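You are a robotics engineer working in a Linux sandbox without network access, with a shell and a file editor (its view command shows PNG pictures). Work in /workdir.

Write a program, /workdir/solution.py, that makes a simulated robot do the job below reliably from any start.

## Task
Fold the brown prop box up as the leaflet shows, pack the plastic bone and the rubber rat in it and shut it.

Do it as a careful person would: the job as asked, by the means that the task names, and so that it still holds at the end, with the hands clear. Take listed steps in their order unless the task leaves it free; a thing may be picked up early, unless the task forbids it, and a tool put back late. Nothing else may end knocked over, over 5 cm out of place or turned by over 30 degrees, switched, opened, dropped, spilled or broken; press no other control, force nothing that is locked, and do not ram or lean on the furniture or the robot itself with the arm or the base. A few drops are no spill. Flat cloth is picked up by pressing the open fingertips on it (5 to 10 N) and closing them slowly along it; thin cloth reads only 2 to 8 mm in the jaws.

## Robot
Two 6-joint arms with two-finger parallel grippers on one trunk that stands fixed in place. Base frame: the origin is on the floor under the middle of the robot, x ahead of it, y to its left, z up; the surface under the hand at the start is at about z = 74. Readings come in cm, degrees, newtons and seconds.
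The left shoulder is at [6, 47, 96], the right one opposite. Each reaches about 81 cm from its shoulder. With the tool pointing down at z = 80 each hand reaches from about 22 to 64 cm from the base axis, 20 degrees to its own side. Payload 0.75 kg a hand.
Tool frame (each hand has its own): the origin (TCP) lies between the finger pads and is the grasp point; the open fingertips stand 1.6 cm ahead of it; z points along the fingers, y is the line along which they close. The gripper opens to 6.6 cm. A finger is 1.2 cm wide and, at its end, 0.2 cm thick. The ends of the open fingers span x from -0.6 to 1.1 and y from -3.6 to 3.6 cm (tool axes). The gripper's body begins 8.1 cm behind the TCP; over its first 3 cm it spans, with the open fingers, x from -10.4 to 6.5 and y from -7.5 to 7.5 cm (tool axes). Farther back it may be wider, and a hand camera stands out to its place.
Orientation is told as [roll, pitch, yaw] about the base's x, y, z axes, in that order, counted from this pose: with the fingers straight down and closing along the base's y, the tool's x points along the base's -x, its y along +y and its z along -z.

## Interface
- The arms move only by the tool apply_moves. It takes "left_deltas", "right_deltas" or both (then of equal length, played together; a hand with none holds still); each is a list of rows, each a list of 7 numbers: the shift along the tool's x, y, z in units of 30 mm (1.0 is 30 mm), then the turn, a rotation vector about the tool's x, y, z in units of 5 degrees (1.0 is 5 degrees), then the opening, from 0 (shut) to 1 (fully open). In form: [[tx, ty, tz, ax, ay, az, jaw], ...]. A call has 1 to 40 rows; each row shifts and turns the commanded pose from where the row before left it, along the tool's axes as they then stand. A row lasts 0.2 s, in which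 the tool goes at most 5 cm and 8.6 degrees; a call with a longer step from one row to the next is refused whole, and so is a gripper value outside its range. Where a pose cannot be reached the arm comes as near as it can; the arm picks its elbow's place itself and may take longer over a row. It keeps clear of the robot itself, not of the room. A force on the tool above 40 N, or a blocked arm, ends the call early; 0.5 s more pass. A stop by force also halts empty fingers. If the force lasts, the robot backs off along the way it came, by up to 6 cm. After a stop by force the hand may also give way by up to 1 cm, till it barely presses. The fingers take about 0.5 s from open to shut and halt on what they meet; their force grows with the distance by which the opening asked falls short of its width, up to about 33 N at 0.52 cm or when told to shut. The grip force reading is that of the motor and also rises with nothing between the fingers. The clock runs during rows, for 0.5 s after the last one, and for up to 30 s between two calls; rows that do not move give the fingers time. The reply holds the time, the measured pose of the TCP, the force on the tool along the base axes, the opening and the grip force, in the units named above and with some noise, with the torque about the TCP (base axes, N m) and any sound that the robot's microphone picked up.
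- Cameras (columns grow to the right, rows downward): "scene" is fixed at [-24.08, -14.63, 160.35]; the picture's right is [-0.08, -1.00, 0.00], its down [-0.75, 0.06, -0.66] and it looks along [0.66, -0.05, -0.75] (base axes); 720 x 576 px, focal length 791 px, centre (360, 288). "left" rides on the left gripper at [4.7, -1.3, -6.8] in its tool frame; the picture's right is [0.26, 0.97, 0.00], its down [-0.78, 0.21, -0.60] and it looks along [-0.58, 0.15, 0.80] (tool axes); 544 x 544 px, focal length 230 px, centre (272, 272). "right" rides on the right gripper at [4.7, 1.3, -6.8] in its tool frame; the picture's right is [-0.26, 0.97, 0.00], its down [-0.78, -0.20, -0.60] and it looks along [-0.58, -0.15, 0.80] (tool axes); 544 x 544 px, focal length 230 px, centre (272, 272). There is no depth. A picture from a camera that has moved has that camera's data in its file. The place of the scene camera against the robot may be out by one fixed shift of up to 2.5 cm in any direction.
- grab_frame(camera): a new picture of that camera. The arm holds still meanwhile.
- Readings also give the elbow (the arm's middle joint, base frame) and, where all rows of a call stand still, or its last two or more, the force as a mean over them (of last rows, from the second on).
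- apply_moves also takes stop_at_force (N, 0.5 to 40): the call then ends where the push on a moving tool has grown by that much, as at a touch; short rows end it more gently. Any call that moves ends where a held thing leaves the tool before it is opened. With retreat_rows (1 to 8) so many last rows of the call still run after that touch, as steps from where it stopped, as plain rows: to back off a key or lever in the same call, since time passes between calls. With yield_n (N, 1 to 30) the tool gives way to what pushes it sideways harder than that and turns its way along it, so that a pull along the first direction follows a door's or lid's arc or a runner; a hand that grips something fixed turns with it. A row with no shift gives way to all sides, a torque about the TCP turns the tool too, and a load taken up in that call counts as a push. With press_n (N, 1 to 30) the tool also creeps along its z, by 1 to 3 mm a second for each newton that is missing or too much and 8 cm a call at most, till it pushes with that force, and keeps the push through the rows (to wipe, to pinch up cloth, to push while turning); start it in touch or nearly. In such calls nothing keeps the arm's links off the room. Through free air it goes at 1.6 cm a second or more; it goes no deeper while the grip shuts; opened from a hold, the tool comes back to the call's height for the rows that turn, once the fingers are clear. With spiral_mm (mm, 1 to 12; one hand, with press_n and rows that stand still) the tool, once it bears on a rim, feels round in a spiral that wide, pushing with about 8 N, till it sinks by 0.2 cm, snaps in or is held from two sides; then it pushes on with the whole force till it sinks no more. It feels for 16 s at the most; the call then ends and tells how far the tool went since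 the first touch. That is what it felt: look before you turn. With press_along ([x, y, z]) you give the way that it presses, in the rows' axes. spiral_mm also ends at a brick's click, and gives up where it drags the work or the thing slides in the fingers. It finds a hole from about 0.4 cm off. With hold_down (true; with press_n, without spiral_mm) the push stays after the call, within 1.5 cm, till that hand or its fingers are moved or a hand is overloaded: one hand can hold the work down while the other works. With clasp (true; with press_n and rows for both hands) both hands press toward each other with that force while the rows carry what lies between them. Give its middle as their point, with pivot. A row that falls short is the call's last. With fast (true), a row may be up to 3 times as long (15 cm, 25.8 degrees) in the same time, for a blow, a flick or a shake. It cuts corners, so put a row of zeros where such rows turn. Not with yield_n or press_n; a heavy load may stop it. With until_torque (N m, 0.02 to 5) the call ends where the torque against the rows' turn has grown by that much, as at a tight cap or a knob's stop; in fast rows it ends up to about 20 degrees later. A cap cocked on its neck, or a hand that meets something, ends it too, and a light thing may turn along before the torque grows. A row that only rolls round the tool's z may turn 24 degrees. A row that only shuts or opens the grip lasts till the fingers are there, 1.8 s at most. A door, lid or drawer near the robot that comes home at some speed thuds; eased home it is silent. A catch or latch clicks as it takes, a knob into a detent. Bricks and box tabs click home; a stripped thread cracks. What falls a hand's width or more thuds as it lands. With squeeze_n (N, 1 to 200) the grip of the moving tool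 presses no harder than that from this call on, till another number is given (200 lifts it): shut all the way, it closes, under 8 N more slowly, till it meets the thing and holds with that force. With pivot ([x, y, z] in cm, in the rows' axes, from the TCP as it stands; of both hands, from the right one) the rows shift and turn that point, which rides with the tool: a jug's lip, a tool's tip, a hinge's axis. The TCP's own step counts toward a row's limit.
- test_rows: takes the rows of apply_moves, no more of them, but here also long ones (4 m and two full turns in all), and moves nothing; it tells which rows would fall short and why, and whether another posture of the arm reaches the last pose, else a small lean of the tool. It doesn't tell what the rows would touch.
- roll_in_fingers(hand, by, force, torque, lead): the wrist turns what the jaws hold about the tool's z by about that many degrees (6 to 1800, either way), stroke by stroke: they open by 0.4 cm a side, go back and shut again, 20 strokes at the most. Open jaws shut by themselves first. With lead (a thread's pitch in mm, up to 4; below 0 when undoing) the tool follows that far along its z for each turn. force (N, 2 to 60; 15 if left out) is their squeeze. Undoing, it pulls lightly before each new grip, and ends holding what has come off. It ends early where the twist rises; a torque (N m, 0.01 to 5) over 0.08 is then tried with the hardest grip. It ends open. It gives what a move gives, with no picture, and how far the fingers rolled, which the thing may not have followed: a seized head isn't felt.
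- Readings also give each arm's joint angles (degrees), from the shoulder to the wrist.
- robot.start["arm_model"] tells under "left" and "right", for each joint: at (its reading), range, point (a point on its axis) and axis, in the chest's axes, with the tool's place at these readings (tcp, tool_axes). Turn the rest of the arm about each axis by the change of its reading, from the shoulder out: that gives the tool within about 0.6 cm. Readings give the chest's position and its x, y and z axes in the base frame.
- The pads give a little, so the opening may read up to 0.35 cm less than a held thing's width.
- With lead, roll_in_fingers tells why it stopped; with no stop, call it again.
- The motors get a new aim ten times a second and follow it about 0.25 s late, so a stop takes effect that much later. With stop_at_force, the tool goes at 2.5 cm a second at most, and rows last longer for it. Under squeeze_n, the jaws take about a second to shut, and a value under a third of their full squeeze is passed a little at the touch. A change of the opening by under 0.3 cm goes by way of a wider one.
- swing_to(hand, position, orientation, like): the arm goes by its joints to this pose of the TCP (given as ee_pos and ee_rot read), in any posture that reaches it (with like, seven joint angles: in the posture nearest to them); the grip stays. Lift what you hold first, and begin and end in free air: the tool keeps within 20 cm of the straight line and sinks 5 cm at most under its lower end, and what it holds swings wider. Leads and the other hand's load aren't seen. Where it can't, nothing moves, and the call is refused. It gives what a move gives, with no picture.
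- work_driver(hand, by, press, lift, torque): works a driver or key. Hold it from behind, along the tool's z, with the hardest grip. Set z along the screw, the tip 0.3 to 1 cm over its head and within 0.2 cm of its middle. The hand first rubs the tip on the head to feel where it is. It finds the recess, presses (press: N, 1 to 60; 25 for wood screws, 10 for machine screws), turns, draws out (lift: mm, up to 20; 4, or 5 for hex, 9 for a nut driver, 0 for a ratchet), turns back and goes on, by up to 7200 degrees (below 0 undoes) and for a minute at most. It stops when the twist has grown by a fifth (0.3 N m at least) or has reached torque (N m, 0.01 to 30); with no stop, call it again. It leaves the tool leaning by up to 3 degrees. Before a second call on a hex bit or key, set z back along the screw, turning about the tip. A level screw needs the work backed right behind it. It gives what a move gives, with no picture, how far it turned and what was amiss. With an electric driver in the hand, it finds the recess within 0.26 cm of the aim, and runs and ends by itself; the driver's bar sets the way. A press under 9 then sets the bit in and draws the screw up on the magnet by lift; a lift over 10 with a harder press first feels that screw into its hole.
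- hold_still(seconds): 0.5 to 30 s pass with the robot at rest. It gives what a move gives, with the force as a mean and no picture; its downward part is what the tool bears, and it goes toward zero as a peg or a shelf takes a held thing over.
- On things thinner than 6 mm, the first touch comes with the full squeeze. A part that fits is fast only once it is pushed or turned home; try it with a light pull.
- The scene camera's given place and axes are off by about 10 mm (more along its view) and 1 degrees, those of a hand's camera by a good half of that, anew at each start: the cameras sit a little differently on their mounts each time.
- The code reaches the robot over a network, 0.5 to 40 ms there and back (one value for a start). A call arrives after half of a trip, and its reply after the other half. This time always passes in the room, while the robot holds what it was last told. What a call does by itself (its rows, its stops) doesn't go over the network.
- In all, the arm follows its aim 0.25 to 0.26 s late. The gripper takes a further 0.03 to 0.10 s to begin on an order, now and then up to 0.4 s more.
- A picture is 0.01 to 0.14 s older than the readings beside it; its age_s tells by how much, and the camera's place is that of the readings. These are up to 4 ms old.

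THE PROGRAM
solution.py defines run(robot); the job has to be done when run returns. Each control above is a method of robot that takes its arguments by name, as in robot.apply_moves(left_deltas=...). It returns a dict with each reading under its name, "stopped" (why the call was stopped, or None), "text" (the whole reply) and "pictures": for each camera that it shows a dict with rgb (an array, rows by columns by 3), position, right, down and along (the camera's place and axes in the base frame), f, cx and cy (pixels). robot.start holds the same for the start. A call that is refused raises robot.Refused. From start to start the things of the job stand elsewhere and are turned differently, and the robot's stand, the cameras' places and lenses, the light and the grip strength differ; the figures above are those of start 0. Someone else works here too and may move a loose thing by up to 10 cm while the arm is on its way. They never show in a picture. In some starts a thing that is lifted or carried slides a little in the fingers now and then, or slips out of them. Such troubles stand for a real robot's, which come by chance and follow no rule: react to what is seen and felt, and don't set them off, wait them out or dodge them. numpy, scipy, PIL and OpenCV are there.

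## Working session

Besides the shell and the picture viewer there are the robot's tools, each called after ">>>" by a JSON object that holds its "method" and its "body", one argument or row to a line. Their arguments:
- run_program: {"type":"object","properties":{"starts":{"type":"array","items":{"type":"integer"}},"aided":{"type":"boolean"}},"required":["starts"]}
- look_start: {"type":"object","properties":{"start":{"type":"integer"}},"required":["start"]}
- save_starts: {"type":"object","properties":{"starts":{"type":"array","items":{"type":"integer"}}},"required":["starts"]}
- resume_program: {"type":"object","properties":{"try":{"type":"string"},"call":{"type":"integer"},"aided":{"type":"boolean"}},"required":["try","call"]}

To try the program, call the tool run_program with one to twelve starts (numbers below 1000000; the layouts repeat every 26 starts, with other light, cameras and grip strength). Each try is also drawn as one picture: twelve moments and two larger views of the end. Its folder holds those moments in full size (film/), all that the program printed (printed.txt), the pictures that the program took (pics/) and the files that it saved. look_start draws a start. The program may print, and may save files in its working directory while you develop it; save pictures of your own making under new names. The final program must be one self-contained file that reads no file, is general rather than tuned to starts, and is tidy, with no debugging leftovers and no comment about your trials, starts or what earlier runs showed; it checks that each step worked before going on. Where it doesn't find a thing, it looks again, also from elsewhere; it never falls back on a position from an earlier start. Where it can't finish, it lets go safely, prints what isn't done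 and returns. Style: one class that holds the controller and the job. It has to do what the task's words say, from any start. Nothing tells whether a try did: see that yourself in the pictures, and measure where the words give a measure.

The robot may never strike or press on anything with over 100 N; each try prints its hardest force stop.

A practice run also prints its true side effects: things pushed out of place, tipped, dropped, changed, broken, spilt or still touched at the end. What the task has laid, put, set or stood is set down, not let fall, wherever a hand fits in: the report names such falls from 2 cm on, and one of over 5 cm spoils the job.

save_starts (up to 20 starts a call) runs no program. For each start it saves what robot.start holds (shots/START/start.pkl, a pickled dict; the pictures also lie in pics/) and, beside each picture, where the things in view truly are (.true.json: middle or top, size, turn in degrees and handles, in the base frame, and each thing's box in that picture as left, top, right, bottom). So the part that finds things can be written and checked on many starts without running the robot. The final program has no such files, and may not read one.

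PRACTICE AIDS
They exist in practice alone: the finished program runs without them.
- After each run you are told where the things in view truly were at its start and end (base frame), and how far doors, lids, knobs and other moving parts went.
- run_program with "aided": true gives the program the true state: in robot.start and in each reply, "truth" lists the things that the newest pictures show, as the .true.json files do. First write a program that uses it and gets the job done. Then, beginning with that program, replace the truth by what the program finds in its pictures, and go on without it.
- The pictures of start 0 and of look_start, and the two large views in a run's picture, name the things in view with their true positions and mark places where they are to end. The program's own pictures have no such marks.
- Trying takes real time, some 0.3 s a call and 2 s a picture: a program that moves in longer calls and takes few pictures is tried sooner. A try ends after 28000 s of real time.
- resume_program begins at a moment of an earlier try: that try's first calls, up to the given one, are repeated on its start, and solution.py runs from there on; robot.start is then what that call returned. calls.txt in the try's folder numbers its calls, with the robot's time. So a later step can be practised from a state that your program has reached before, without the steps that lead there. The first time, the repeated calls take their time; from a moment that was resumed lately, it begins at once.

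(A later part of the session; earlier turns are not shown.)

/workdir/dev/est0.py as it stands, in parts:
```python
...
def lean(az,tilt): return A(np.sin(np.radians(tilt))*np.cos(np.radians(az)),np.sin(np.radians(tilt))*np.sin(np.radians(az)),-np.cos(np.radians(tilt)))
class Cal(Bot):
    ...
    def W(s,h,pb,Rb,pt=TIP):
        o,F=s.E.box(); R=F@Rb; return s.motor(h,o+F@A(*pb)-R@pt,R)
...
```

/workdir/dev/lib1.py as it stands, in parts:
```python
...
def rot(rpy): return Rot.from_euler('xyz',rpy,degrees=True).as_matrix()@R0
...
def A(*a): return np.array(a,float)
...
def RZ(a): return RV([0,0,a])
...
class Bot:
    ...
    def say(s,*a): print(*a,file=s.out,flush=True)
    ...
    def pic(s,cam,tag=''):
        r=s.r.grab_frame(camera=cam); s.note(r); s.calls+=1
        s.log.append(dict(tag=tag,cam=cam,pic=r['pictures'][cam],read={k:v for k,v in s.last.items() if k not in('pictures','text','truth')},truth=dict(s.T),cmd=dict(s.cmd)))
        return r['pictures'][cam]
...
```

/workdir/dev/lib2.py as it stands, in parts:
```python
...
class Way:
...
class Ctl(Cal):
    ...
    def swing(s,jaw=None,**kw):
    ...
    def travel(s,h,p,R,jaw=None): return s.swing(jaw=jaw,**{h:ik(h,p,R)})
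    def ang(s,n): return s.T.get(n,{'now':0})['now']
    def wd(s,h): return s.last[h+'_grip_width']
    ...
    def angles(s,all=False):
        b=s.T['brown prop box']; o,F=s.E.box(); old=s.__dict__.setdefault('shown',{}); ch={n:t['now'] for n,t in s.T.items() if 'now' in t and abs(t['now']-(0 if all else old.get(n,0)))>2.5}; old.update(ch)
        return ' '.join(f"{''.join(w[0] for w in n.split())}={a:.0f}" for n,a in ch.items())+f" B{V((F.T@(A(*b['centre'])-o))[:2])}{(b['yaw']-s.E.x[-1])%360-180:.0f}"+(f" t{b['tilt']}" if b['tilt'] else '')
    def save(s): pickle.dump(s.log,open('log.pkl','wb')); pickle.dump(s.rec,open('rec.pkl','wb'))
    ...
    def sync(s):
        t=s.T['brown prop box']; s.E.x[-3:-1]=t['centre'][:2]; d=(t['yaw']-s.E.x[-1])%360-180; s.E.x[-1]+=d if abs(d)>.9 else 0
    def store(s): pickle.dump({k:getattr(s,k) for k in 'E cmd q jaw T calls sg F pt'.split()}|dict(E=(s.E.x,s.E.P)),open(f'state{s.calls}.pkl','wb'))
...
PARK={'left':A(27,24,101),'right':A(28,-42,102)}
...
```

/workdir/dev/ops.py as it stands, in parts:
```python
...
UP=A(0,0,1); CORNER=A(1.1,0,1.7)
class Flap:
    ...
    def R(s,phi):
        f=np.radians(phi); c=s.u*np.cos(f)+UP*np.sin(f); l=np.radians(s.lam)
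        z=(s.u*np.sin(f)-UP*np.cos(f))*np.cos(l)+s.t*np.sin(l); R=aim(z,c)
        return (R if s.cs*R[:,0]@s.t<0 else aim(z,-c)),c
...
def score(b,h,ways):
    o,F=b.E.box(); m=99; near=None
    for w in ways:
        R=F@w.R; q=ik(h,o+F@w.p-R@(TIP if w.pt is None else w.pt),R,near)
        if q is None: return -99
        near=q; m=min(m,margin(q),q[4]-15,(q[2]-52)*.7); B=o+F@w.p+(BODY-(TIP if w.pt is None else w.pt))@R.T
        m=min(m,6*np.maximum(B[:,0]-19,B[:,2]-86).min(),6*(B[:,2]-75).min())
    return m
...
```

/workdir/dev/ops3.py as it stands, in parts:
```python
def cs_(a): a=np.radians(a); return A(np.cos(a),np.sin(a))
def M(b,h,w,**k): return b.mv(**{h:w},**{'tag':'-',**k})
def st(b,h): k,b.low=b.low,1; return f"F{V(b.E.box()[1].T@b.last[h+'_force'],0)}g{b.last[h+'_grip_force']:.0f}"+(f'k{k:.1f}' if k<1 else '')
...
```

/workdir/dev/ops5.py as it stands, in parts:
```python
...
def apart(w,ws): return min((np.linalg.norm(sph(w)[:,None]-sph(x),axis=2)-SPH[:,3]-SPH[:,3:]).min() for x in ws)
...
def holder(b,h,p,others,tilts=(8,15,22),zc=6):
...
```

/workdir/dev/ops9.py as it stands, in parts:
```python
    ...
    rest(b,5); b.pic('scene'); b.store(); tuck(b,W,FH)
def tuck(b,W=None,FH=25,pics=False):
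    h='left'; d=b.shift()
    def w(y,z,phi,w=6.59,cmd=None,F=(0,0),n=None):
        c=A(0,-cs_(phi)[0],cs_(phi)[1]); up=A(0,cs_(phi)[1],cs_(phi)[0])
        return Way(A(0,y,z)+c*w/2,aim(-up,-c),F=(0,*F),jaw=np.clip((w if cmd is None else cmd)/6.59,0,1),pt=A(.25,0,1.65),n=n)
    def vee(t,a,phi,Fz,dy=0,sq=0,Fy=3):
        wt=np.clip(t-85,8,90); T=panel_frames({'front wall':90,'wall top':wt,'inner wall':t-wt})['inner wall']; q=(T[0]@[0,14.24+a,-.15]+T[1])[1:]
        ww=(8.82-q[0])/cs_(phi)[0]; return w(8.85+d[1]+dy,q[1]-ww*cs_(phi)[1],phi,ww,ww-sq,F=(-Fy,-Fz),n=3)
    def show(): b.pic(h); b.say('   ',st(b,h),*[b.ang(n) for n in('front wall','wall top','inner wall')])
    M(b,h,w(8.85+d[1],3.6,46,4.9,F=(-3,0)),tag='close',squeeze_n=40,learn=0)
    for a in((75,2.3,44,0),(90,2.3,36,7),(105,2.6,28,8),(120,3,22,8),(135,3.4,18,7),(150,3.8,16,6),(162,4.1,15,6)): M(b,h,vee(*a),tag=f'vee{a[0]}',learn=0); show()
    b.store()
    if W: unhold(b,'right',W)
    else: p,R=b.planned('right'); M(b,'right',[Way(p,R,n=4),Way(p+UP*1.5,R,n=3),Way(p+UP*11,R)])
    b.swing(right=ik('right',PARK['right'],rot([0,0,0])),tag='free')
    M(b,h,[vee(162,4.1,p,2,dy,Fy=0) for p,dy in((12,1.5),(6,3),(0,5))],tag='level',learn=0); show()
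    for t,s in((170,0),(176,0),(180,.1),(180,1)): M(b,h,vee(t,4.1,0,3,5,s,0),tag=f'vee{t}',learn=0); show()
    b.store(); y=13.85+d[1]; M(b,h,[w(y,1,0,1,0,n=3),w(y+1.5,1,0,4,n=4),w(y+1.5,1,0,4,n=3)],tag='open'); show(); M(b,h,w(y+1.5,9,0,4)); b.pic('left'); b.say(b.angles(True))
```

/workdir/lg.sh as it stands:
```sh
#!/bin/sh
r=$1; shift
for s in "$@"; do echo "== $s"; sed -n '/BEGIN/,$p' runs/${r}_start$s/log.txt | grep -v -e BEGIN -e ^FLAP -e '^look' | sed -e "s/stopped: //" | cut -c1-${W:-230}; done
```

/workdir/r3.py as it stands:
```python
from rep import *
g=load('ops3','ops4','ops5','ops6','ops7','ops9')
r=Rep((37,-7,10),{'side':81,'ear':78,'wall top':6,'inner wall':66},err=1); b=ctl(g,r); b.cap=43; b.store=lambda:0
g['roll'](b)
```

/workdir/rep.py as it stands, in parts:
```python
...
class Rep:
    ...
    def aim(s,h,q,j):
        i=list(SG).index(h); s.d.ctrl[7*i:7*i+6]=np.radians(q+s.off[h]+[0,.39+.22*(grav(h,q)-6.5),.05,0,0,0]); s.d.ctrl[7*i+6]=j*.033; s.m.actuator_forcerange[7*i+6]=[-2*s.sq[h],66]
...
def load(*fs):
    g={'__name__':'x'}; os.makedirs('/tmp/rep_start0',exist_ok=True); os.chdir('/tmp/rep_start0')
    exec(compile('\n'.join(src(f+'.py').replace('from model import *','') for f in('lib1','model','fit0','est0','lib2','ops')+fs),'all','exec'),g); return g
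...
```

```bash
cd /workdir; python3 - <<'EOF'
s=open('dev/ops9.py').read()
s=s.replace("def tuck(b,W=None,FH=25,pics=False):","def tuck(b,W=None,FH=25,X=4):").replace("return Way(A(0,y,z)+c*w/2,aim(-up,-c)","return Way(A(X,y,z)+c*w/2,aim(-up,-c)")
a=s.index("    for t,s in((170,0),(176,0)")
s=s[:a]+'''    for t,s in((172,0),(180,0)): M(b,h,vee(t,4.1,0,3,5,s-.1,0),tag=f'vee{t}',learn=0); show()
    b.sync(); b.store(); W=holder(b,'right',(-6,8.2,5.5),[w(8.82,1.2,0,1)],tilts=(22,30,38),zc=7.5); ax=-W(0).R[:,2]; b.say('axis',ax,W(0).R[:,0])
    b.swing(right=W(4,d=ax*7),tag='over'); M(b,'right',W(1.5),tag='near'); b.pic('right'); b.sync(); b.store()
    for F in(3,10,16,22,28,34):
        r=M(b,'right',W(.2,(0,0,-F),3),tag=f'press{F}',learn=0); show()
        if 'click' in r['text']: break
    M(b,'right',[W(.2,n=4),W(1.5,n=3),W(4,d=ax*7)],tag='up'); show(); b.travel('right',PARK['right'],rot([0,0,0]))
    b.store(); y=8.85; M(b,h,[w(y,1,0,1,0,n=3),w(y+1.5,1,0,4,n=4),w(y+1.5,1,0,4,n=3)],tag='open'); show(); M(b,h,w(y+1.5,9,0,4)); b.pic('left'); b.say(b.angles(True))
'''
open('dev/ops9.py','w').write(s)
EOF
python3 r3.py | cut -c1-200 | tail -28
cat > dev/e22.py <<'EOF'
def run(robot):
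    b=Ctl(robot); b.load('/workdir/runs/030_start15/state300.pkl'); b.say('BEGIN'); b.cap=43
    try: tuck(b)
    except RuntimeError as e: b.say(e)
    b.pic('scene'); b.say(b.angles(True)); b.store(); b.save()
EOF
./mk.sh dev/ops3.py dev/ops4.py dev/ops5.py dev/ops6.py dev/ops7.py dev/ops9.py dev/e22.py
```

```text
    F(-13,26,16)g3 88.3 34.5 98.4 {}
#27 vee150 l (4.0,7.2,2.0) e(0.0,-0.2,0.3) F(-13,26,17) w3.0 | wt=40 iw=106 B(0.1,-0.2)-1  {lF1/fw:8 lF-1/iw:6 rF1/b:14 rF-1/b:16 lfe/fw:1 lfe/wt:11 lfe/iw:12 rfe/fw:1 rfe/wt:11 rfe/iw:12 lFmax:40}
    F(-13,26,17)g3 88.7 40.0 106.1 {}
#29 vee162 l (3.9,7.5,1.2) e(-0.1,-0.2,0.2) F(-12,24,16) w2.4 | ls=87 rs=87 wt=50 iw=110 B(0.1,-0.2)-1  {lF1/fw:7 lF-1/iw:6 rF1/b:15 rF-1/b:16 lfe/fw:2 lfe/wt:13 lfe/iw:13 rfe/fw:2 rfe/wt:13 rfe/iw:13
    F(-12,24,16)g3 88.9 50.3 109.5 {}
#32 free r (-14.2,-33.2,26.1) e(0.0,-0.1,-0.2) F(23,2,2) w0.0 |  B(0.0,-0.2)-1  {lF1/fw:4 lF-1/iw:4 rF1/b:15 rF-1/b:16 lfe/fw:2 lfe/wt:6 lfe/iw:6 rfe/fw:2 rfe/wt:6 rfe/iw:6 rFmax:39}
#33 level l (4.0,12.8,1.0) e(0.0,0.2,-0.3) F(-15,27,9) w2.3 |  B(0.3,5.2)-1  {lF1/fw:4 lF-1/iw:4 lfe/fw:2 lfe/wt:3 lfe/iw:4 rfe/fw:2 rfe/wt:3 rfe/iw:4}
    F(-15,27,9)g4 89.0 50.5 110.2 {}
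#35 vee172 l (4.0,13.2,0.8) e(0.0,0.2,-0.2) F(14,-25,-8) w1.7 | wt=43 iw=124 B(0.3,5.3)-1  {lF1/fw:7 lF-1/iw:7 lfe/fw:2 lfe/wt:9 lfe/iw:12 rfe/fw:2 rfe/wt:9 rfe/iw:12}
    F(14,-25,-8)g6 90.1 42.8 124.1 {}
#37 vee180 l (4.0,13.5,0.6) e(0.0,0.3,-0.3) F(14,-26,-9) w1.2 | wt=46 iw=128 B(0.2,5.3)-1 t1  {lF1/fw:7 lF-1/iw:7 lfe/fw:6 lfe/wt:9 lfe/iw:17 rfe/fw:6 rfe/wt:9 rfe/iw:17}
    F(14,-26,-9)g6 90.3 46.5 128.2 {}
holder 1.9 {}
axis [-0.25 -0.43  0.87] [-0.87  0.5   0.  ] {}
#39 over r (-7.9,5.3,15.6) e(-0.2,0.1,0.0) F(-13,-18,5) w-0.0 |  B(0.0,0.0)-0 t2  {lF1/fw:7 lF-1/iw:8 lfe/fw:8 lfe/wt:8 lfe/iw:20 rfe/fw:8 rfe/wt:8 rfe/iw:20 lF-1/b:4}
#40 near r (-6.0,8.2,7.0) e(0.0,0.0,0.0) F(-12,-18,9) w0.0 |  B(0.0,0.0)-0 t2  {lF1/fw:7 lF-1/b:3 lF-1/iw:8 lfe/fw:8 lfe/wt:8 lfe/iw:20 rfe/fw:8 rfe/wt:8 rfe/iw:20}
#42 press3 r (-6.0,8.0,5.6) e(0.0,-0.2,-0.1) F(-3,-3,15) w-0.0 | wt=52 iw=123 B(0.0,0.1)-0 t2  {lF1/fw:7 lF-1/iw:8 lfe/fw:7 lfe/wt:8 lfe/iw:18 rfe/fw:7 rfe/wt:8 rfe/iw:18 lF-1/b:3 rF-1/iw:3 rF-1/wt:2}
    F(14,-23,-9)g5 90.3 52.4 122.7 {}
#44 press10 r (-6.0,8.0,5.5) e(0.0,-0.2,-0.2) F(-3,-4,21) w-0.0 | wt=64 iw=112 B(0.0,0.1)-0 t2  {lF1/fw:5 lF-1/b:1 lF-1/iw:4 rF-1/wt:6 rF-1/iw:3 lfe/wt:4 lfe/iw:5 rfe/wt:4 rfe/iw:5 rF1/wt:2}
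    F(13,-22,-9)g5 89.7 63.6 112.5 {}
#46 press16 r (-5.9,7.6,5.0) e(0.1,-0.6,-0.7) F(-4,-3,25) w0.0 | ls=90 rs=90 wt=91 iw=90 B(-0.1,0.1)-1 sound: click {lF1/fw:5 lF-1/b:1 lF-1/iw:4 rF1/wt:16 rF-1/wt:8 rF-1/iw:4 lfe/fw:1 lfe/wt:17 lfe/iw
    F(13,-22,-10)g0 89.4 90.6 89.8 {}
#48 up r (-7.6,5.1,15.8) e(0.1,-0.1,0.2) F(12,19,-5) w0.0 |  B(-0.2,0.1)-1  {lF1/fw:1 rF1/wt:15 lfe/fw:1 lfe/wt:19 lfe/iw:1 rfe/fw:1 rfe/wt:18 rfe/iw:1 rF1/iw:4}
    F(13,-21,-9)g0 89.4 88.4 90.6 {}
#50  r (-14.5,-38.7,26.2) e(0.0,-0.1,-0.2) F(22,1,2) w0.0 |  B(-0.2,0.1)-1  {lfe/fw:1 lfe/wt:8 lfe/iw:1 rfe/fw:1 rfe/wt:8 rfe/iw:1}
#51 open l (4.1,8.4,1.1) e(0.1,0.0,0.1) F(15,-26,-9) w4.0 | wt=88 B(0.4,0.1)-1  {lF1/fw:33 lF-1/iw:33 lfe/fw:2 lfe/wt:8 lfe/iw:16 rfe/fw:2 rfe/wt:8 rfe/iw:16}
    F(15,-26,-9)g0 89.4 87.7 89.9 {}
ls=90 rs=90 lfe=90 rfe=90 lbe=78 rbe=78 fw=89 wt=88 iw=90 B(0.4,0.1)-1 {lfe/fw:1 lfe/wt:8 lfe/iw:1 rfe/fw:1 rfe/wt:8 rfe/iw:1}
```

>>> {"method": "resume_program", "body": {
  "try": "030_start15",
  "call": 300,
  "aided": true
}}

```text
start 15: the program ran to its end; ended at 1067 s after 46 calls; force stops 0; side effects: prop box front is still touched; prop box inner is still touched; picture: runs/033_start15/film.png
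truly, at the start (base frame, cm): brown prop box middle [40.5, -20.6, 74.1], turned 171.0 degrees; plastic bone middle [35.2, 7.5, 75.2], turned -18.0 degrees; brown prop box inside top [40.4, -20.7, 74.3], turned 171.0 degrees; rubber rat middle [54.8, 8.9, 75.3], turned -136.0 degrees; brown prop box right side middle [30.0, -18.8, 74.1], turned to 0.0 degrees (shut 90.0, open 0.0); brown prop box right front ear middle [31.8, -7.7, 74.1], turned to -0.0 degrees (shut 90.0, open 0.0); brown prop box front wall middle [42.3, -9.6, 74.1], turned to -0.0 degrees (shut 90.0, open 0.0); brown prop box wall top middle [42.7, -6.8, 74.1], turned to -0.0 degrees (shut 90.0, open 0.0); brown prop box right back ear middle [28.2, -29.8, 74.1], turned to 0.0 degrees (shut 90.0, open 0.0); brown prop box inner wall middle [43.2, -4.1, 74.1], turned to 0.0 degrees (shut 90.0, open 0.0); brown prop box back wall middle [38.6, -31.5, 74.1], turned to -0.0 degrees (shut 90.0, open 0.0); brown prop box left side middle [50.9, -22.3, 74.1], turned to 0.0 degrees (shut 90.0, open 0.0); brown prop box left front ear middle [52.8, -11.2, 74.1], turned to -0.0 degrees (shut 90.0, open 0.0); brown prop box left back ear middle [49.1, -33.2, 74.1], turned to 0.0 degrees (shut 90.0, open 0.0); brown prop box right lid wing middle [27.4, -40.8, 74.1], turned to 0.0 degrees (shut 90.0, open 0.0); brown prop box lid middle [36.9, -42.0, 74.1], turned to 0.0 degrees (shut 90.0, open 0.0)
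truly, at the end (base frame, cm): brown prop box middle [36.8, 0.1, 81.3], turned -170.0 degrees; plastic bone middle [55.0, -14.5, 75.2], turned -92.0 degrees; brown prop box inside top [36.8, -0.1, 81.4], turned -170.0 degrees; rubber rat middle [54.8, 8.9, 75.3], turned -136.0 degrees; brown prop box inner wall middle [35.7, 6.6, 85.8], turned to 103.0 degrees (shut 90.0, open 0.0); brown prop box front wall middle [35.3, 8.7, 84.4], turned to 84.3 degrees (shut 90.0, open 0.0); brown prop box wall top middle [35.4, 8.5, 87.1], turned to 31.2 degrees (shut 90.0, open 0.0); brown prop box left side middle [44.9, 1.3, 83.7], turned to 88.5 degrees (shut 90.0, open 0.0); brown prop box right side middle [28.7, -1.5, 83.7], turned to 88.5 degrees (shut 90.0, open 0.0); brown prop box left back ear middle [43.8, -7.9, 83.1], turned to 77.6 degrees (shut 90.0, open 0.0); brown prop box right back ear middle [32.9, -9.8, 83.1], turned to 76.5 degrees (shut 90.0, open 0.0); brown prop box back wall middle [38.7, -10.9, 80.4], turned to -1.7 degrees (shut 90.0, open 0.0); brown prop box lid middle [40.4, -21.2, 79.2], turned to -0.7 degrees (shut 90.0, open 0.0); brown prop box right lid wing middle [31.0, -23.2, 79.2], turned to 0.1 degrees (shut 90.0, open 0.0); brown prop box lid flap middle [42.1, -31.2, 78.0], turned to 0.1 degrees (shut 90.0, open 0.0); brown prop box left lid wing middle [49.9, -19.9, 79.2], turned to 0.2 degrees (shut 90.0, open 0.0)
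truly, parts that move: brown prop box right side turns from 90 (shut) to 0 (open) degrees: 0 at the start, 0 to 89 on the way, 88.5 at the end; brown prop box right front ear turns from 90 (shut) to 0 (open) degrees: -0 at the start, -0 to 91.7 on the way, 89.1 at the end; brown prop box front wall turns from 90 (shut) to 0 (open) degrees: -0 at the start, -0 to 90.6 on the way, 84.3 at the end; brown prop box wall top turns from 90 (shut) to 0 (open) degrees: -0 at the start, -0 to 52.1 on the way, 31.2 at the end; brown prop box right back ear turns from 90 (shut) to 0 (open) degrees: 0 at the start, 0 to 76.7 on the way, 76.5 at the end; brown prop box inner wall turns from 90 (shut) to 0 (open) degrees: 0 at the start, 0 to 128.9 on the way, 103 at the end; brown prop box back wall turns from 90 (shut) to 0 (open) degrees: -0 at the start, -1.7 to 0.4 on the way, -1.7 at the end; brown prop box left side turns from 90 (shut) to 0 (open) degrees: 0 at the start, 0 to 89 on the way, 88.5 at the end
```

```bash
cd /workdir; W=200 ./lg.sh 033 15
```

```text
== 15
#301 close l (3.4,6.9,5.5) e(-0.6,-0.2,0.1) F(-9,12,7) w4.9 | rs=79 rfe=89 fw=87 wt=4 rbe=77 iw=67 ls=80 lfe=89 lbe=78 B(0.1,-0.1)0 
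#302 vee75 l (3.6,7.4,5.5) e(-0.4,-0.2,0.2) F(1,-1,-9) w3.4 |  B(0.1,-0.1)0 
    F(1,-1,-9)g0 88.2 4.3 67.3
#304 vee90 l (3.6,7.7,4.6) e(-0.4,0.1,-0.3) F(-5,12,7) w3.2 | fw=84 wt=7 iw=91 B(0.1,-0.1)0 
    F(-5,12,7)g1 83.9 7.0 91.6
#306 vee105 l (3.6,7.3,4.0) e(-0.4,-0.1,-0.3) F(-6,12,7) w3.4 | rs=82 rfe=92 fw=88 iw=101 B(0.1,-0.1)0 
    F(-6,12,7)g1 88.5 7.3 101.1
#308 vee120 l (3.4,7.1,3.3) e(-0.6,-0.1,-0.2) F(-6,14,7) w3.5 | wt=10 iw=110 B(0.1,-0.1)0 
    F(-6,14,7)g1 89.6 10.1 110.3
#310 vee135 l (3.4,6.9,3.0) e(-0.6,-0.4,0.4) F(-7,16,10) w3.4 | ls=83 B(0.1,-0.1)0 
    F(-7,16,10)g2 90.6 12.4 112.1
#312 vee150 l (3.4,7.0,2.9) e(-0.6,-0.4,1.1) F(-10,21,18) w3.1 | wt=15 iw=116 B(0.1,-0.1)0 
    F(-10,21,18)g12 89.7 14.8 115.9
#314 vee162 l (3.5,7.2,2.7) e(-0.5,-0.6,1.7) F(-10,23,23) w2.6 | rs=85 wt=18 iw=120 B(0.1,-0.1)0 
    F(-10,23,23)g16 90.3 18.4 120.4
#317 free r (0.0,-4.3,11.6) e(15.3,27.6,-14.8) F(-3,-3,2) w0.0 | wt=31 iw=124 ls=87 B(0.2,-0.1)-1 stopped in row 1 (left): the held thing left the tool
#318 level l (4.2,8.9,2.8) e(0.0,-3.8,1.4) F(4,-9,0) w2.4 | rs=88 wt=20 B(0.6,1.5)-1 stopped in row 8 (left): the held thing left the tool
    F(4,-9,0)g2 88.7 20.5 123.4
#320 vee172 l (4.2,12.2,2.2) e(0.2,-0.9,1.2) F(-4,9,10) w1.7 | wt=33 iw=129 B(0.7,4.5)-1 
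    F(-4,9,10)g4 90.5 33.0 128.8
#322 vee180 l (4.2,12.8,2.0) e(0.2,-0.5,1.1) F(8,-18,1) w1.3 | wt=41 B(0.6,4.9)-1 t1 
    F(8,-18,1)g14 90.5 41.1 127.1
holder 2.5
axis [-0.43 -0.25  0.87] [-0.83  0.48 -0.28]
#324 over r (-8.8,6.5,15.5) e(0.2,0.1,-0.1) F(-7,-16,-1) w0.0 | wt=46 iw=125 B(0.1,0.3)0 t1 
#325 near r (-6.1,8.0,6.7) e(-0.1,-0.2,-0.3) F(-7,-13,4) w0.0 |  B(0.1,0.3)0 t1 
#327 press3 r (-6.0,8.0,5.3) e(0.0,-0.2,-0.4) F(-7,-14,6) w0.0 |  B(0.0,0.1)0 t1 
    F(-1,2,-2)g9 90.5 47.0 124.4
#329 press10 r (-5.9,8.0,5.3) e(0.1,-0.2,-0.4) F(-4,-10,10) w0.0 |  B(0.0,0.1)0 
    F(0,1,-1)g7 90.5 48.2 123.9
#331 press16 r (-5.9,7.9,5.3) e(0.1,-0.3,-0.4) F(-2,-8,15) w0.0 | wt=51 B(0.0,0.1)0 
    F(-1,1,-1)g4 90.5 51.2 122.3
#333 press22 r (-6.4,7.2,3.3) e(-0.5,-1.0,-2.3) F(-1,-2,0) w0.0 | iw=121 B(0.0,0.2)0 stopped in row 4 (left): the held thing left the tool
    F(3,-3,0)g2 90.4 52.1 121.3
#335 press28 r (-6.7,6.9,3.4) e(-0.7,-1.3,-2.3) F(9,11,2) w0.0 | wt=48 iw=124 B(-0.2,0.2)0 
    F(-5,8,0)g9 90.5 47.7 124.1
#337 press34 r (-6.7,6.8,3.3) e(-0.8,-1.4,-2.3) F(10,15,6) w0.0 | wt=50 B(-0.3,0.2)0 
    F(-4,4,0)g3 90.4 50.5 122.4
#339 up r (-9.1,6.4,15.8) e(0.0,-0.1,0.3) F(9,16,-3) w0.0 |  B(-0.2,0.2)-1 
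    F(-3,4,-1)g4 90.4 50.4 122.3
#341  r (-16.1,-37.5,25.7) e(0.0,0.0,-0.3) F(11,2,2) w0.0 |  B(-0.2,0.2)-1 
#342 open l (4.1,8.3,1.1) e(0.1,0.0,0.1) F(-7,11,3) w4.0 | fw=85 wt=34 iw=104 B(0.4,1.6)0 
    F(-7,11,3)g1 85.3 33.9 103.8
rs=88 rfe=89 fw=84 wt=31 rbe=76 iw=103 ls=88 lfe=89 lbe=78 B(0.4,2.1)0 t4
rs=88 rfe=89 fw=84 wt=31 rbe=76 iw=103 ls=88 lfe=89 lbe=78 B(0.4,2.1)0 t4
```

```bash
cd /workdir; ls runs/033_start15/*.pkl; cat > dev/e22.py <<'EOF'
def run(robot):
    b=Ctl(robot); b.load('/workdir/runs/033_start15/state323.pkl'); b.say('BEGIN'); b.cap=43; h='left'; X=4
    def w(y,z,ww,cmd=None,F=(0,0),n=None): return Way(A(X,y-ww/2,z),aim(-UP,A(0,1,0)),F=(0,*F),jaw=np.clip((ww if cmd is None else cmd)/6.59,0,1),pt=A(.25,0,1.65),n=n)
    def show(): b.pic(h); b.say('   ',st(b,h),*[b.ang(n) for n in('front wall','wall top','inner wall')])
    try:
        b.pic(h); b.sync(); M(b,h,[w(8.82,2,2.2,n=4),w(8.82,1.2,2.4,F=(0,-3),n=4),w(8.82,1.2,1,F=(0,-2),n=6),w(8.82,1.2,1,n=2)],tag='lower',learn=0); show(); b.sync()
        R=aim(lean(60,52),A(*cs_(150),0)); R=R if R[2,0]<0 else R@RZ(180); ax=-R[:,2]; s=1.3; pt=A(.25+.6+.39*s+.25,0,1.65-s)
        W=lambda z,F=0,n=None,d=0:Way(A(-6,8.2,5.6+z)+ax*d,R,F=(0,0,-F),jaw=0,pt=pt,n=n); b.say(score(b,'right',[W(0),W(5,d=7)]),apart(W(0),[w(8.82,1.2,1)]))
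        b.swing(right=W(6,d=7),tag='over'); M(b,'right',[W(3,d=2),W(1.5)],tag='near'); b.pic('scene'); b.store()
        for F in(3,10,16,22,28,34):
            r=M(b,'right',W(0,F,3),tag=f'press{F}',learn=0); show()
            if 'click' in r['text']: break
        b.pic('scene'); M(b,'right',[W(0,n=4),W(1.5,n=3),W(6,d=7)],tag='up'); show(); b.travel('right',PARK['right'],rot([0,0,0]))
        b.store(); y=8.85; M(b,h,[w(y,1,1,n=1),w(y+1.5,1,4,n=4),w(y+1.5,1,4,n=3)],tag='open'); show()
        if b.ang('wall top')>70: M(b,h,w(y+1.5,9,4))
    except RuntimeError as e: b.say(e)
    b.pic('scene'); b.say(b.angles(True)); b.store(); b.save()
EOF
./mk.sh dev/ops3.py dev/ops4.py dev/ops5.py dev/ops6.py dev/ops7.py dev/ops9.py dev/e22.py
```

```text
runs/033_start15/log.pkl
runs/033_start15/rec.pkl
runs/033_start15/state315.pkl
runs/033_start15/state323.pkl
runs/033_start15/state326.pkl
runs/033_start15/state341.pkl
runs/033_start15/state346.pkl
```

>>> {"method": "resume_program", "body": {
  "try": "033_start15",
  "call": 323,
  "aided": true
}}

```text
start 15: the program ran to its end; ended at 1077 s after 25 calls; force stops 0; side effects: prop box front is still touched; prop box inner is still touched; picture: runs/034_start15/film.png
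truly, at the start (base frame, cm): brown prop box middle [40.5, -20.6, 74.1], turned 171.0 degrees; plastic bone middle [35.2, 7.5, 75.2], turned -18.0 degrees; brown prop box inside top [40.4, -20.7, 74.3], turned 171.0 degrees; rubber rat middle [54.8, 8.9, 75.3], turned -136.0 degrees; brown prop box right side middle [30.0, -18.8, 74.1], turned to 0.0 degrees (shut 90.0, open 0.0); brown prop box right front ear middle [31.8, -7.7, 74.1], turned to -0.0 degrees (shut 90.0, open 0.0); brown prop box front wall middle [42.3, -9.6, 74.1], turned to -0.0 degrees (shut 90.0, open 0.0); brown prop box wall top middle [42.7, -6.8, 74.1], turned to -0.0 degrees (shut 90.0, open 0.0); brown prop box right back ear middle [28.2, -29.8, 74.1], turned to 0.0 degrees (shut 90.0, open 0.0); brown prop box inner wall middle [43.2, -4.1, 74.1], turned to 0.0 degrees (shut 90.0, open 0.0); brown prop box back wall middle [38.6, -31.5, 74.1], turned to -0.0 degrees (shut 90.0, open 0.0); brown prop box left side middle [50.9, -22.3, 74.1], turned to 0.0 degrees (shut 90.0, open 0.0); brown prop box left front ear middle [52.8, -11.2, 74.1], turned to -0.0 degrees (shut 90.0, open 0.0); brown prop box left back ear middle [49.1, -33.2, 74.1], turned to 0.0 degrees (shut 90.0, open 0.0); brown prop box right lid wing middle [27.4, -40.8, 74.1], turned to 0.0 degrees (shut 90.0, open 0.0); brown prop box lid middle [36.9, -42.0, 74.1], turned to 0.0 degrees (shut 90.0, open 0.0)
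truly, at the end (base frame, cm): brown prop box middle [37.2, -0.3, 74.1], turned -169.0 degrees; plastic bone middle [55.0, -14.5, 75.2], turned -92.0 degrees; brown prop box inside top [37.2, -0.5, 74.3], turned -169.0 degrees; rubber rat middle [54.8, 8.9, 75.3], turned -136.0 degrees; brown prop box inner wall middle [35.9, 6.5, 78.0], turned to 96.7 degrees (shut 90.0, open 0.0); brown prop box front wall middle [35.6, 8.4, 76.6], turned to 84.2 degrees (shut 90.0, open 0.0); brown prop box wall top middle [35.6, 8.5, 79.3], turned to 38.9 degrees (shut 90.0, open 0.0); brown prop box left side middle [45.3, 1.2, 76.6], turned to 88.7 degrees (shut 90.0, open 0.0); brown prop box right side middle [29.1, -1.9, 76.6], turned to 88.7 degrees (shut 90.0, open 0.0); brown prop box left back ear middle [44.3, -8.1, 76.7], turned to 77.6 degrees (shut 90.0, open 0.0); brown prop box right back ear middle [33.4, -10.2, 76.7], turned to 76.5 degrees (shut 90.0, open 0.0); brown prop box back wall middle [39.3, -11.3, 74.2], turned to 0.0 degrees (shut 90.0, open 0.0); brown prop box lid middle [41.2, -21.7, 74.2], turned to -0.0 degrees (shut 90.0, open 0.0); brown prop box left lid wing middle [50.7, -20.2, 74.2], turned to 0.2 degrees (shut 90.0, open 0.0); brown prop box right lid wing middle [31.8, -23.8, 74.2], turned to 0.1 degrees (shut 90.0, open 0.0); brown prop box lid flap middle [43.1, -31.7, 74.2], turned to 0.1 degrees (shut 90.0, open 0.0)
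truly, parts that move: brown prop box right side turns from 90 (shut) to 0 (open) degrees: 0 at the start, 0 to 89.5 on the way, 88.7 at the end; brown prop box right front ear turns from 90 (shut) to 0 (open) degrees: -0 at the start, -0 to 91.7 on the way, 90 at the end; brown prop box front wall turns from 90 (shut) to 0 (open) degrees: -0 at the start, -0 to 90.6 on the way, 84.2 at the end; brown prop box wall top turns from 90 (shut) to 0 (open) degrees: -0 at the start, -0 to 64.3 on the way, 38.9 at the end; brown prop box right back ear turns from 90 (shut) to 0 (open) degrees: 0 at the start, 0 to 76.7 on the way, 76.5 at the end; brown prop box inner wall turns from 90 (shut) to 0 (open) degrees: 0 at the start, 0 to 128.9 on the way, 96.7 at the end; brown prop box back wall turns from 90 (shut) to 0 (open) degrees: -0 at the start, -1.6 to 0.4 on the way, 0 at the end; brown prop box left side turns from 90 (shut) to 0 (open) degrees: 0 at the start, 0 to 89.4 on the way, 88.7 at the end
```

```bash
cd /workdir; W=200 ./lg.sh 034 15;  ls runs/034_start15/pics | grep png
```

```text
== 15
#325 lower l (4.1,8.4,1.5) e(0.1,0.1,0.3) F(2,-6,-2) w1.3 | rs=89 rfe=90 fw=91 wt=45 rbe=76 iw=126 ls=89 lfe=90 lbe=78 B(0.5,0.5)-1 
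    F(2,-6,-2)g14 90.6 44.9 126.1
-9.213739916891143 2.926749027943598
#327 over r (-8.6,4.5,17.0) e(0.0,0.9,1.0) F(-6,-6,1) w0.0 | wt=54 iw=122 B(0.1,-0.2)0 t1 stopped in row 39 (left): the held thing left the tool
#328 near r (-5.7,8.3,7.3) e(0.3,0.1,0.2) F(-6,-10,6) w0.0 | wt=50 B(0.1,-0.1)0 
#330 press3 r (-6.0,8.2,5.1) e(0.0,0.0,-0.5) F(-5,-10,6) w0.0 |  B(0.1,-0.1)0 
    F(-3,5,0)g7 90.5 50.4 123.2
#332 press10 r (-6.1,8.2,4.9) e(-0.1,0.0,-0.7) F(-5,-6,10) w0.0 |  B(0.1,-0.1)0 
    F(-3,5,1)g6 90.5 51.3 122.8
#334 press16 r (-6.1,8.2,4.9) e(-0.1,0.0,-0.7) F(1,3,15) w0.0 | wt=53 B(0.1,-0.1)0 
    F(-2,5,0)g5 90.5 53.1 122.0
#336 press22 r (-6.1,8.2,4.9) e(-0.1,0.0,-0.7) F(-1,1,2) w0.0 | iw=118 B(0.1,-0.1)0 stopped in row 4 (left): the held thing left the tool
    F(2,-4,-1)g0 90.5 52.4 122.5
#338 press28 r (-6.4,7.4,4.9) e(-0.4,-0.8,-0.8) F(-2,-1,0) w0.0 | wt=60 B(0.1,-0.5)2 stopped in row 9 (left): the held thing left the tool
    F(-2,4,1)g1 90.5 60.2 118.5
#340 press34 r (-6.3,7.5,4.8) e(-0.4,-0.6,-0.8) F(-9,-12,25) w0.0 | wt=64 iw=114 B(0.1,-0.5)2 t1 
    F(-1,3,0)g2k0.7 90.1 64.3 113.8
#343 up r (-8.7,3.4,16.0) e(0.1,-0.1,0.1) F(7,11,-7) w0.0 | wt=59 iw=119 B(0.1,-0.4)1 
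    F(-2,2,-1)g2k0.8 90.4 58.6 118.7
#345  r (-16.7,-37.8,27.0) e(0.0,0.1,-0.3) F(12,1,3) w0.0 |  B(0.0,-0.4)1 
#346 open l (3.8,8.3,0.6) e(-0.2,-0.1,-0.4) F(-2,4,5) w4.0 | fw=84 wt=39 iw=97 B(0.2,1.4)2 
    F(-2,4,5)g1 84.2 38.9 96.7
rs=89 rfe=90 fw=84 wt=39 rbe=76 iw=97 ls=89 lfe=90 lbe=78 B(0.2,1.4)2
383_left.png
384_left.png
386_left.png
389_scene.png
391_left.png
393_left.png
395_left.png
397_left.png
399_left.png
401_left.png
402_scene.png
404_left.png
407_left.png
408_scene.png
```

```bash
cd /workdir; W=330 ./lg.sh 026 15; W=200 ./lg.sh 027 15 | head -14; grep -h "wt=" runs/0[01]*/log.txt | cut -c1-200 | head -20; grep -h -i "roll" runs/02[2-5]*/log.txt | cut -c1-400 | head
```

```text
== 15
#226 shove (0.0,0.0,0.0) (-2.0,5.0,0.0) 12 rs=80 rfe=77 rbe=77 ls=85 lfe=79 lbe=78 B(-1.4,4.2)2
lam0 X0 sq9 F(0,-1,23)g0 w-1.12 F(14,20,-4)g0k0.3 0/0.1:0.2+0.2 w-1.20g0 2/1.4:0.2+0.2 w-1.20g0 4/3.4:0.2+0.2 w-1.24g0 7/6.4:0.2+0.2 w-1.24g0 11/10.3:0.2+0.2 w-1.27g0 16/15.4:0.2+0.2 w-1.30g0  B(-0.2,-1.7)0
lam12 X0 sq9 F(-12,-17,26)g0k1.0 w-1.12 F(13,18,-4)g1k0.3 0/0.1:0.7+3.2 w-1.12g1 2/1.7:0.7+4.8 w-1.12g2 4/3.9:1.2+5.5 w-1.14g1 7/6.9:2.6+7.1 w-1.14g2 11/10.4:4.1+8.9 w-1.14g1 16/15.4:0.0+0.1 w-1.27g0  B(0.1,-1.5)0
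lam12 X0 sq14 F(0,-1,29)g0k0.8 w0.08 F(8,14,9)g11k1.0 0/0.3:3.1+1.4 w-0.28g11 2/2.1:3.7+2.4 w-0.40g12 4/4.1:4.7+3.7 w-0.42g12 7/7.1:6.0+5.4 w-0.45g12 11/10.8:7.2+8.2 w-0.76g10 16/15.7:8.8+11.7 w-0.76g9  B(0.2,-1.2)1
lam12 X4.5 sq11 F(4,3,26)g0k0.8 w-1.24 F(7,8,-5)g0k0.3 0/0.0:0.4+0.8 w-1.24g0 2/1.9:0.4+0.8 w-1.26g0 4/3.5:-0.1+0.3 w-1.28g0 7/6.6:-0.1+0.3 w-1.29g0 11/10.8:-0.1+0.3 w-1.32g0 16/15.2:-0.1+0.3 w-1.34g0  B(-0.3,-1.5)0
== 15
#226 shove (0.0,0.0,0.0) (-1.4,3.0,0.0) 12 rs=80 rfe=77 rbe=77 ls=85 lfe=79 lbe=78 B(-1.0,2.5)1
  !231 r (-0.3,15.1,1.6) e(-0.4,-0.2,-0.6) F(-5,-5,1) w4.5 stopped in row 13 (right): the held thing left the tool
#233 roll [0 ui-0.8 w0.2,-0.9 1/49 d-0.7F(-5,-5,1)g0 ] -> wt=3 B(0.9,-0.8)2
#238 roll [2 ui-0.8 w-0.6,-1.5 9/50 d-1.0F(0,2,30)g0 ] -> iw=6 B(0.9,-1.5)3
#243 roll [8 ui-1.1 w-1.1,-1.5 22/59 d-1.2F(-2,2,30)g0 ] -> iw=16 B(1.3,-1.6)4
#248 roll [19 ui-1.3 w-1.1,-1.2 58/72 d-1.3F(-5,1,29)g0 ] -> iw=21 B(1.2,-1.7)4
  !251 r (-0.1,14.5,2.1) e(-0.1,0.3,0.3) F(1,-1,4) w3.7 stopped in row 15 (right): the held thing left the tool
#253 roll [24 ui-1.5 w-1.2,-1.2 62/80 d-1.5F(1,-1,4)g0 ] -> iw=24 B(1.1,-2.2)4
  !256 r (-0.2,14.2,2.0) e(-0.2,0.0,0.2) F(1,1,3) w3.5 stopped in row 16 (right): the held thing left the tool
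#258 roll [26 ui-1.5 w-1.0,-1.2 69/83 d-1.7F(1,1,3)g0 ] -> iw=30 B(1.2,-2.3)3
#264 roll [33 ui-1.8 w-1.1,-1.3 106/95 d-0.3F(-4,4,19)g0 shut 124 d-0.4F(-20,7,24)g0 ] -> wt=6 iw=62 B(0.7,-1.6)2
#270 fold roll -4.0 68.2: 108:117F(7,4,15)g0d0.1z-0.1 153:159F(10,2,2)g0d-0.3z-0.0 -> iw=86 B(0.1,-0.7)0
#272 carry 4 r (-5.9,48.4,9.8) e(0.1,-0.2,-0.4) F(-13,-17,3) w3.6 |  B(0.1,-0.7)0 
#38  l (0.0,18.5,2.7) e(0.0,0.0,0.1) F(15,1,-10) w6.6 | fw=6 iw=8 wt=9 B(0.1,0.1)0 
#99 bend30 r (-7.7,0.4,1.6) e(0.3,0.4,1.2) F(-12,-13,17) w0.3 | lbe=30 bw=-18 ls=1 llw=1 l=14 rbe=42 rs=112 lfe=2 fw=2 wt=2 rfe=-2 B(0.2,0.5)0 t4 
#100 let go r (-8.0,0.2,1.6) e(0.1,0.2,0.1) F(10,16,-6) w4.0 | lbe=30 bw=-2 ls=1 llw=1 l=2 rbe=39 rs=62 lfe=1 fw=1 wt=1 rfe=-1 B(1.1,0.6)0 t1 
#101  r (-8.2,0.1,8.1) e(0.0,0.1,0.1) F(1,0,-8) w4.0 | lbe=30 bw=-2 ls=1 llw=1 l=2 rbe=39 rs=62 lfe=1 fw=1 wt=1 rfe=-1 B(1.1,0.6)0 t1 
#126 pinch r (0.0,-29.7,0.4) e(0.0,0.0,-0.1) F(-13,-3,3) w0.2 | lbe=30 bw=-3 ls=1 llw=1 l=3 rbe=40 rs=62 lfe=1 rlw=1 fw=1 lf=89 wt=1 rfe=-1 B(0.4,-0.1)0 t1 
#127 bend22 r (0.1,-29.6,0.5) e(0.1,0.0,0.0) F(-11,-6,4) w0.2 | lbe=30 bw=-3 ls=1 llw=1 l=3 rbe=40 rs=62 lfe=1 rlw=1 fw=1 lf=108 wt=1 rfe=-1 B(0.6,0.1)0 t1 
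#128 let go r (0.0,-29.7,1.5) e(0.0,0.0,0.0) F(11,3,-8) w4.0 | lbe=30 bw=-3 ls=1 llw=1 l=2 rbe=40 rs=62 lfe=1 rlw=1 fw=1 lf=58 wt=1 rfe=-1 B(0.6,0.8)0 t1 
#129 bend35 r (0.2,-29.3,0.9) e(0.2,0.2,0.4) F(-9,-3,11) w0.2 | lbe=30 bw=-3 ls=1 llw=1 l=2 rbe=40 rs=62 lfe=1 rlw=1 fw=1 lf=125 wt=1 rfe=-1 B(0.9,-0.2)-1 t1 
#130 let go r (0.1,-29.6,1.6) e(0.1,0.1,0.1) F(14,3,-7) w4.0 | lbe=30 bw=-3 ls=1 llw=1 l=2 rbe=40 rs=62 lfe=1 rlw=1 lf=66 wt=1 rfe=-1 B(1.0,0.7)-1 t1 
#131  r (0.0,-29.7,8.0) e(0.0,0.0,0.0) F(-2,0,-9) w4.0 | lbe=30 bw=-3 ls=1 llw=1 l=2 rbe=40 rs=62 lfe=1 rlw=1 lf=66 wt=1 rfe=-1 B(1.0,0.7)-1 t1 
#132  r (-14.6,-29.7,25.9) e(-0.1,0.1,-0.2) F(11,3,3) w4.0 | lbe=30 bw=-3 ls=1 llw=1 l=2 rbe=40 rs=62 lfe=1 rlw=1 lf=66 wt=1 rfe=-1 B(1.0,0.7)-1 t1 
#134 wait 30 lbe=30 bw=-3 ls=1 llw=1 l=2 rbe=40 rs=62 lfe=1 rlw=1 lf=66 wt=1 rfe=-1 B(1.0,0.7)-1 t1
#135 wait 30 lbe=30 bw=-3 ls=1 llw=1 l=2 rbe=40 rs=62 lfe=1 rlw=1 lf=66 wt=1 rfe=-1 B(1.0,0.7)-1 t1
#79 - r (-7.2,0.0,0.8) e(-0.6,0.0,0.1) F(12,12,-1) w1.9 | rs=115 rfe=-1 fw=1 wt=1 rbe=2 bw=1 ls=22 lbe=18 l=-1 B(0.1,0.1)0 stopped in row 5 (right hand): the force on the tool passed its limit at 40 N
#82 fold right side -2.215220031423171 38.5 F(0,3,25)g0: 68:64F(-8,-12,22)g1d0.1z-0.1 102:98F(-15,-15,26)g0d0.1z-0.0 136:115F(12,12,-1)g1d-0.1z0.1 -> rs=63 wt=1 rbe=10 ls=22 lbe=18 B(2.1,-0.1)-1
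#86 - r (-6.4,0.0,1.5) e(-0.4,0.1,0.2) F(0,0,-1) w4.0 | rs=109 fw=1 wt=1 rbe=10 bw=-2 ls=22 lbe=18 l=1 B(0.0,0.1)0 stopped in row 10 (right hand): the force on the tool passed its limit at 40 N (the r
#89 fold right side -3.8178299545557737 62.9 F(-6,-6,25)g0: 87:84F(-9,-12,22)g0d0.1z-0.1 116:109F(0,0,-1)g1d0.0z0.2 -> rs=61 wt=1 rbe=10 ls=22 lbe=18 B(3.8,-0.3)-2
#95 - r (-7.4,-7.2,0.7) e(-1.0,0.0,0.1) F(1,0,2) w6.4 | rs=50 wt=1 rbe=10 ls=22 lbe=18 B(-1.0,-0.1)-1 stopped in row 3 (right hand): the force on the tool passed its limit at 40 N (the readings are fr
#72 - r (-7.8,0.0,0.9) e(-0.7,0.0,0.2) F(8,11,3) w1.4 | lbe=19 bw=-7 l=5 rbe=21 rs=112 lfe=1 fw=2 wt=1 B(-0.2,0.0)0 t2 stopped in row 6 (right hand): the force on the tool passed its limit at 40 N (th
#75 fold right side -1.5 34.3 F(1,8,25)g0: 64:56F(-10,-12,23)g2d0.2z-0.1 98:93F(-13,-14,25)g0d0.2z-0.1 132:112F(8,11,3)g2d0.2z0.3 -> lbe=19 rbe=12 rs=63 lfe=1 wt=1 rfe=-1 B(1.3,0.0)0
#186 roll [0 ui-0.8 w-1.1,-1.4 1/49 d-1.0F(2,10,6)g0k0.3 ] -> ls=86 B(0.4,-1.6)1
#191 roll [0 ui-0.8 w-1.1,-1.3 1/49 d-1.0F(2,12,7)g0k0.3 ] ->  B(0.3,-1.6)0
#196 roll [0 ui-0.8 w0.2,-1.1 0/48 d0.0F(-2,1,26)g0k0.8 ] ->  B(0.4,-0.3)2
#201 roll [0 ui-0.8 w0.1,-0.9 0/49 d-0.3F(-7,0,25)g0 ] ->  B(0.4,-0.7)0
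#206 roll [0 ui-0.8 w0.2,-1.4 0/49 d0.2F(-3,0,27)g0 ] ->  B(0.2,-0.3)1
#211 roll [0 ui-0.8 w0.0,-1.1 0/49 d-0.1F(-8,-1,26)g0 ] ->  B(0.4,-0.6)1
#216 roll [0 ui-0.8 w0.0,-1.1 0/49 d-0.1F(-7,-1,26)g0 ] ->  B(0.6,-0.6)1
#221 roll [0 ui-0.8 w0.1,-1.4 0/49 d-0.1F(-2,0,27)g0 ] ->  B(0.4,-0.5)0
```

View /workdir/runs/034_start15/pics/401_left.png

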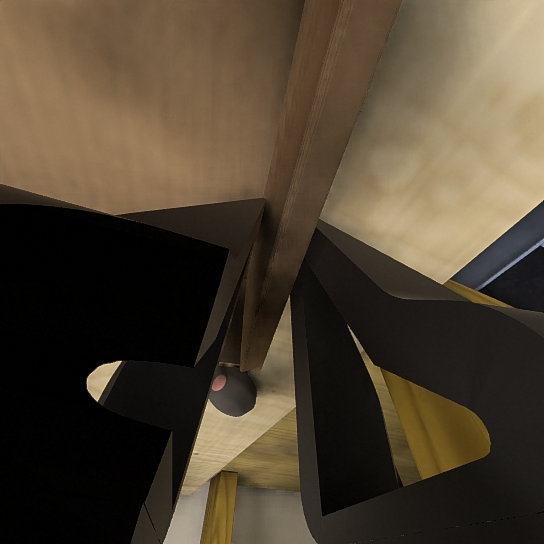

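View /workdir/runs/034_start15/pics/402_scene.png

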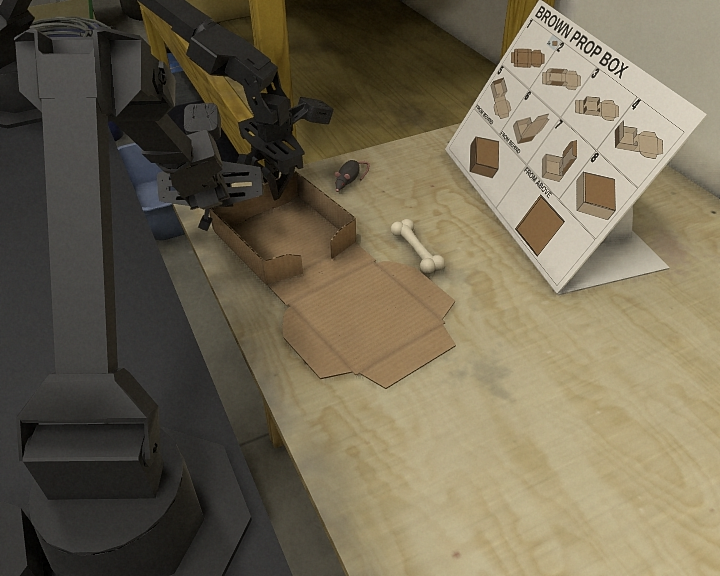

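```bash
cd /workdir; ls runs/034_start15/*.pkl; cat > dev/e22.py <<'EOF'
def run(robot):
    b=Ctl(robot); b.load('/workdir/runs/034_start15/state329.pkl'); b.say('BEGIN'); b.cap=99; h='left'; X=4
    def w(y,z,ww,cmd=None,F=(0,0),n=None): return Way(A(X,y-ww/2,z),aim(-UP,A(0,1,0)),F=(0,*F),jaw=np.clip((ww if cmd is None else cmd)/6.59,0,1),pt=A(.25,0,1.65),n=n)
    def show(): b.pic(h); b.say('   ',st(b,h),f'w{b.wd(h)}',*[b.ang(n) for n in('front wall','wall top','inner wall','left side','right side')])
    try:
        M(b,h,w(8.82,1.2,1,0,n=4),squeeze_n=6,tag='light',learn=0); show()
        R=aim(lean(60,45),A(*cs_(150),0)); R=R if R[2,0]<0 else R@RZ(180); ax=-R[:,2]; s=1.; pt=A(.25+.6+.2*s,0,1.65-s)
        W=lambda z,F=0,n=None,d=0:Way(A(-5,8.3,5.4+z)+ax*d,R,F=(0,0,-F),jaw=0,pt=pt,n=n); b.say(apart(W(0),[w(8.82,1.2,1)]))
        M(b,'right',[W(1.5)],tag='near')
        for F in(3,14,22,28,34,40,46):
            r=M(b,'right',W(0,F,3),tag=f'press{F}',learn=0); show()
            if 'click' in r['text'] or r['stopped']: break
        b.pic('right'); M(b,'right',[W(0,n=4),W(1.5,n=3),W(6,d=7)],tag='up'); show(); b.travel('right',PARK['right'],rot([0,0,0]))
        b.store(); y=8.85; M(b,h,[w(y,1,1,n=1),w(y+1.5,1,4,n=4),w(y+1.5,1,4,n=3)],tag='open'); show()
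        if b.ang('wall top')>70: M(b,h,w(y+1.5,9,4))
    except RuntimeError as e: b.say(e)
    b.pic('scene'); b.say(b.angles(True)); b.store(); b.save()
EOF
./mk.sh dev/ops3.py dev/ops4.py dev/ops5.py dev/ops6.py dev/ops7.py dev/ops9.py dev/e22.py
```

```text
runs/034_start15/log.pkl
runs/034_start15/rec.pkl
runs/034_start15/state329.pkl
runs/034_start15/state345.pkl
runs/034_start15/state348.pkl
```

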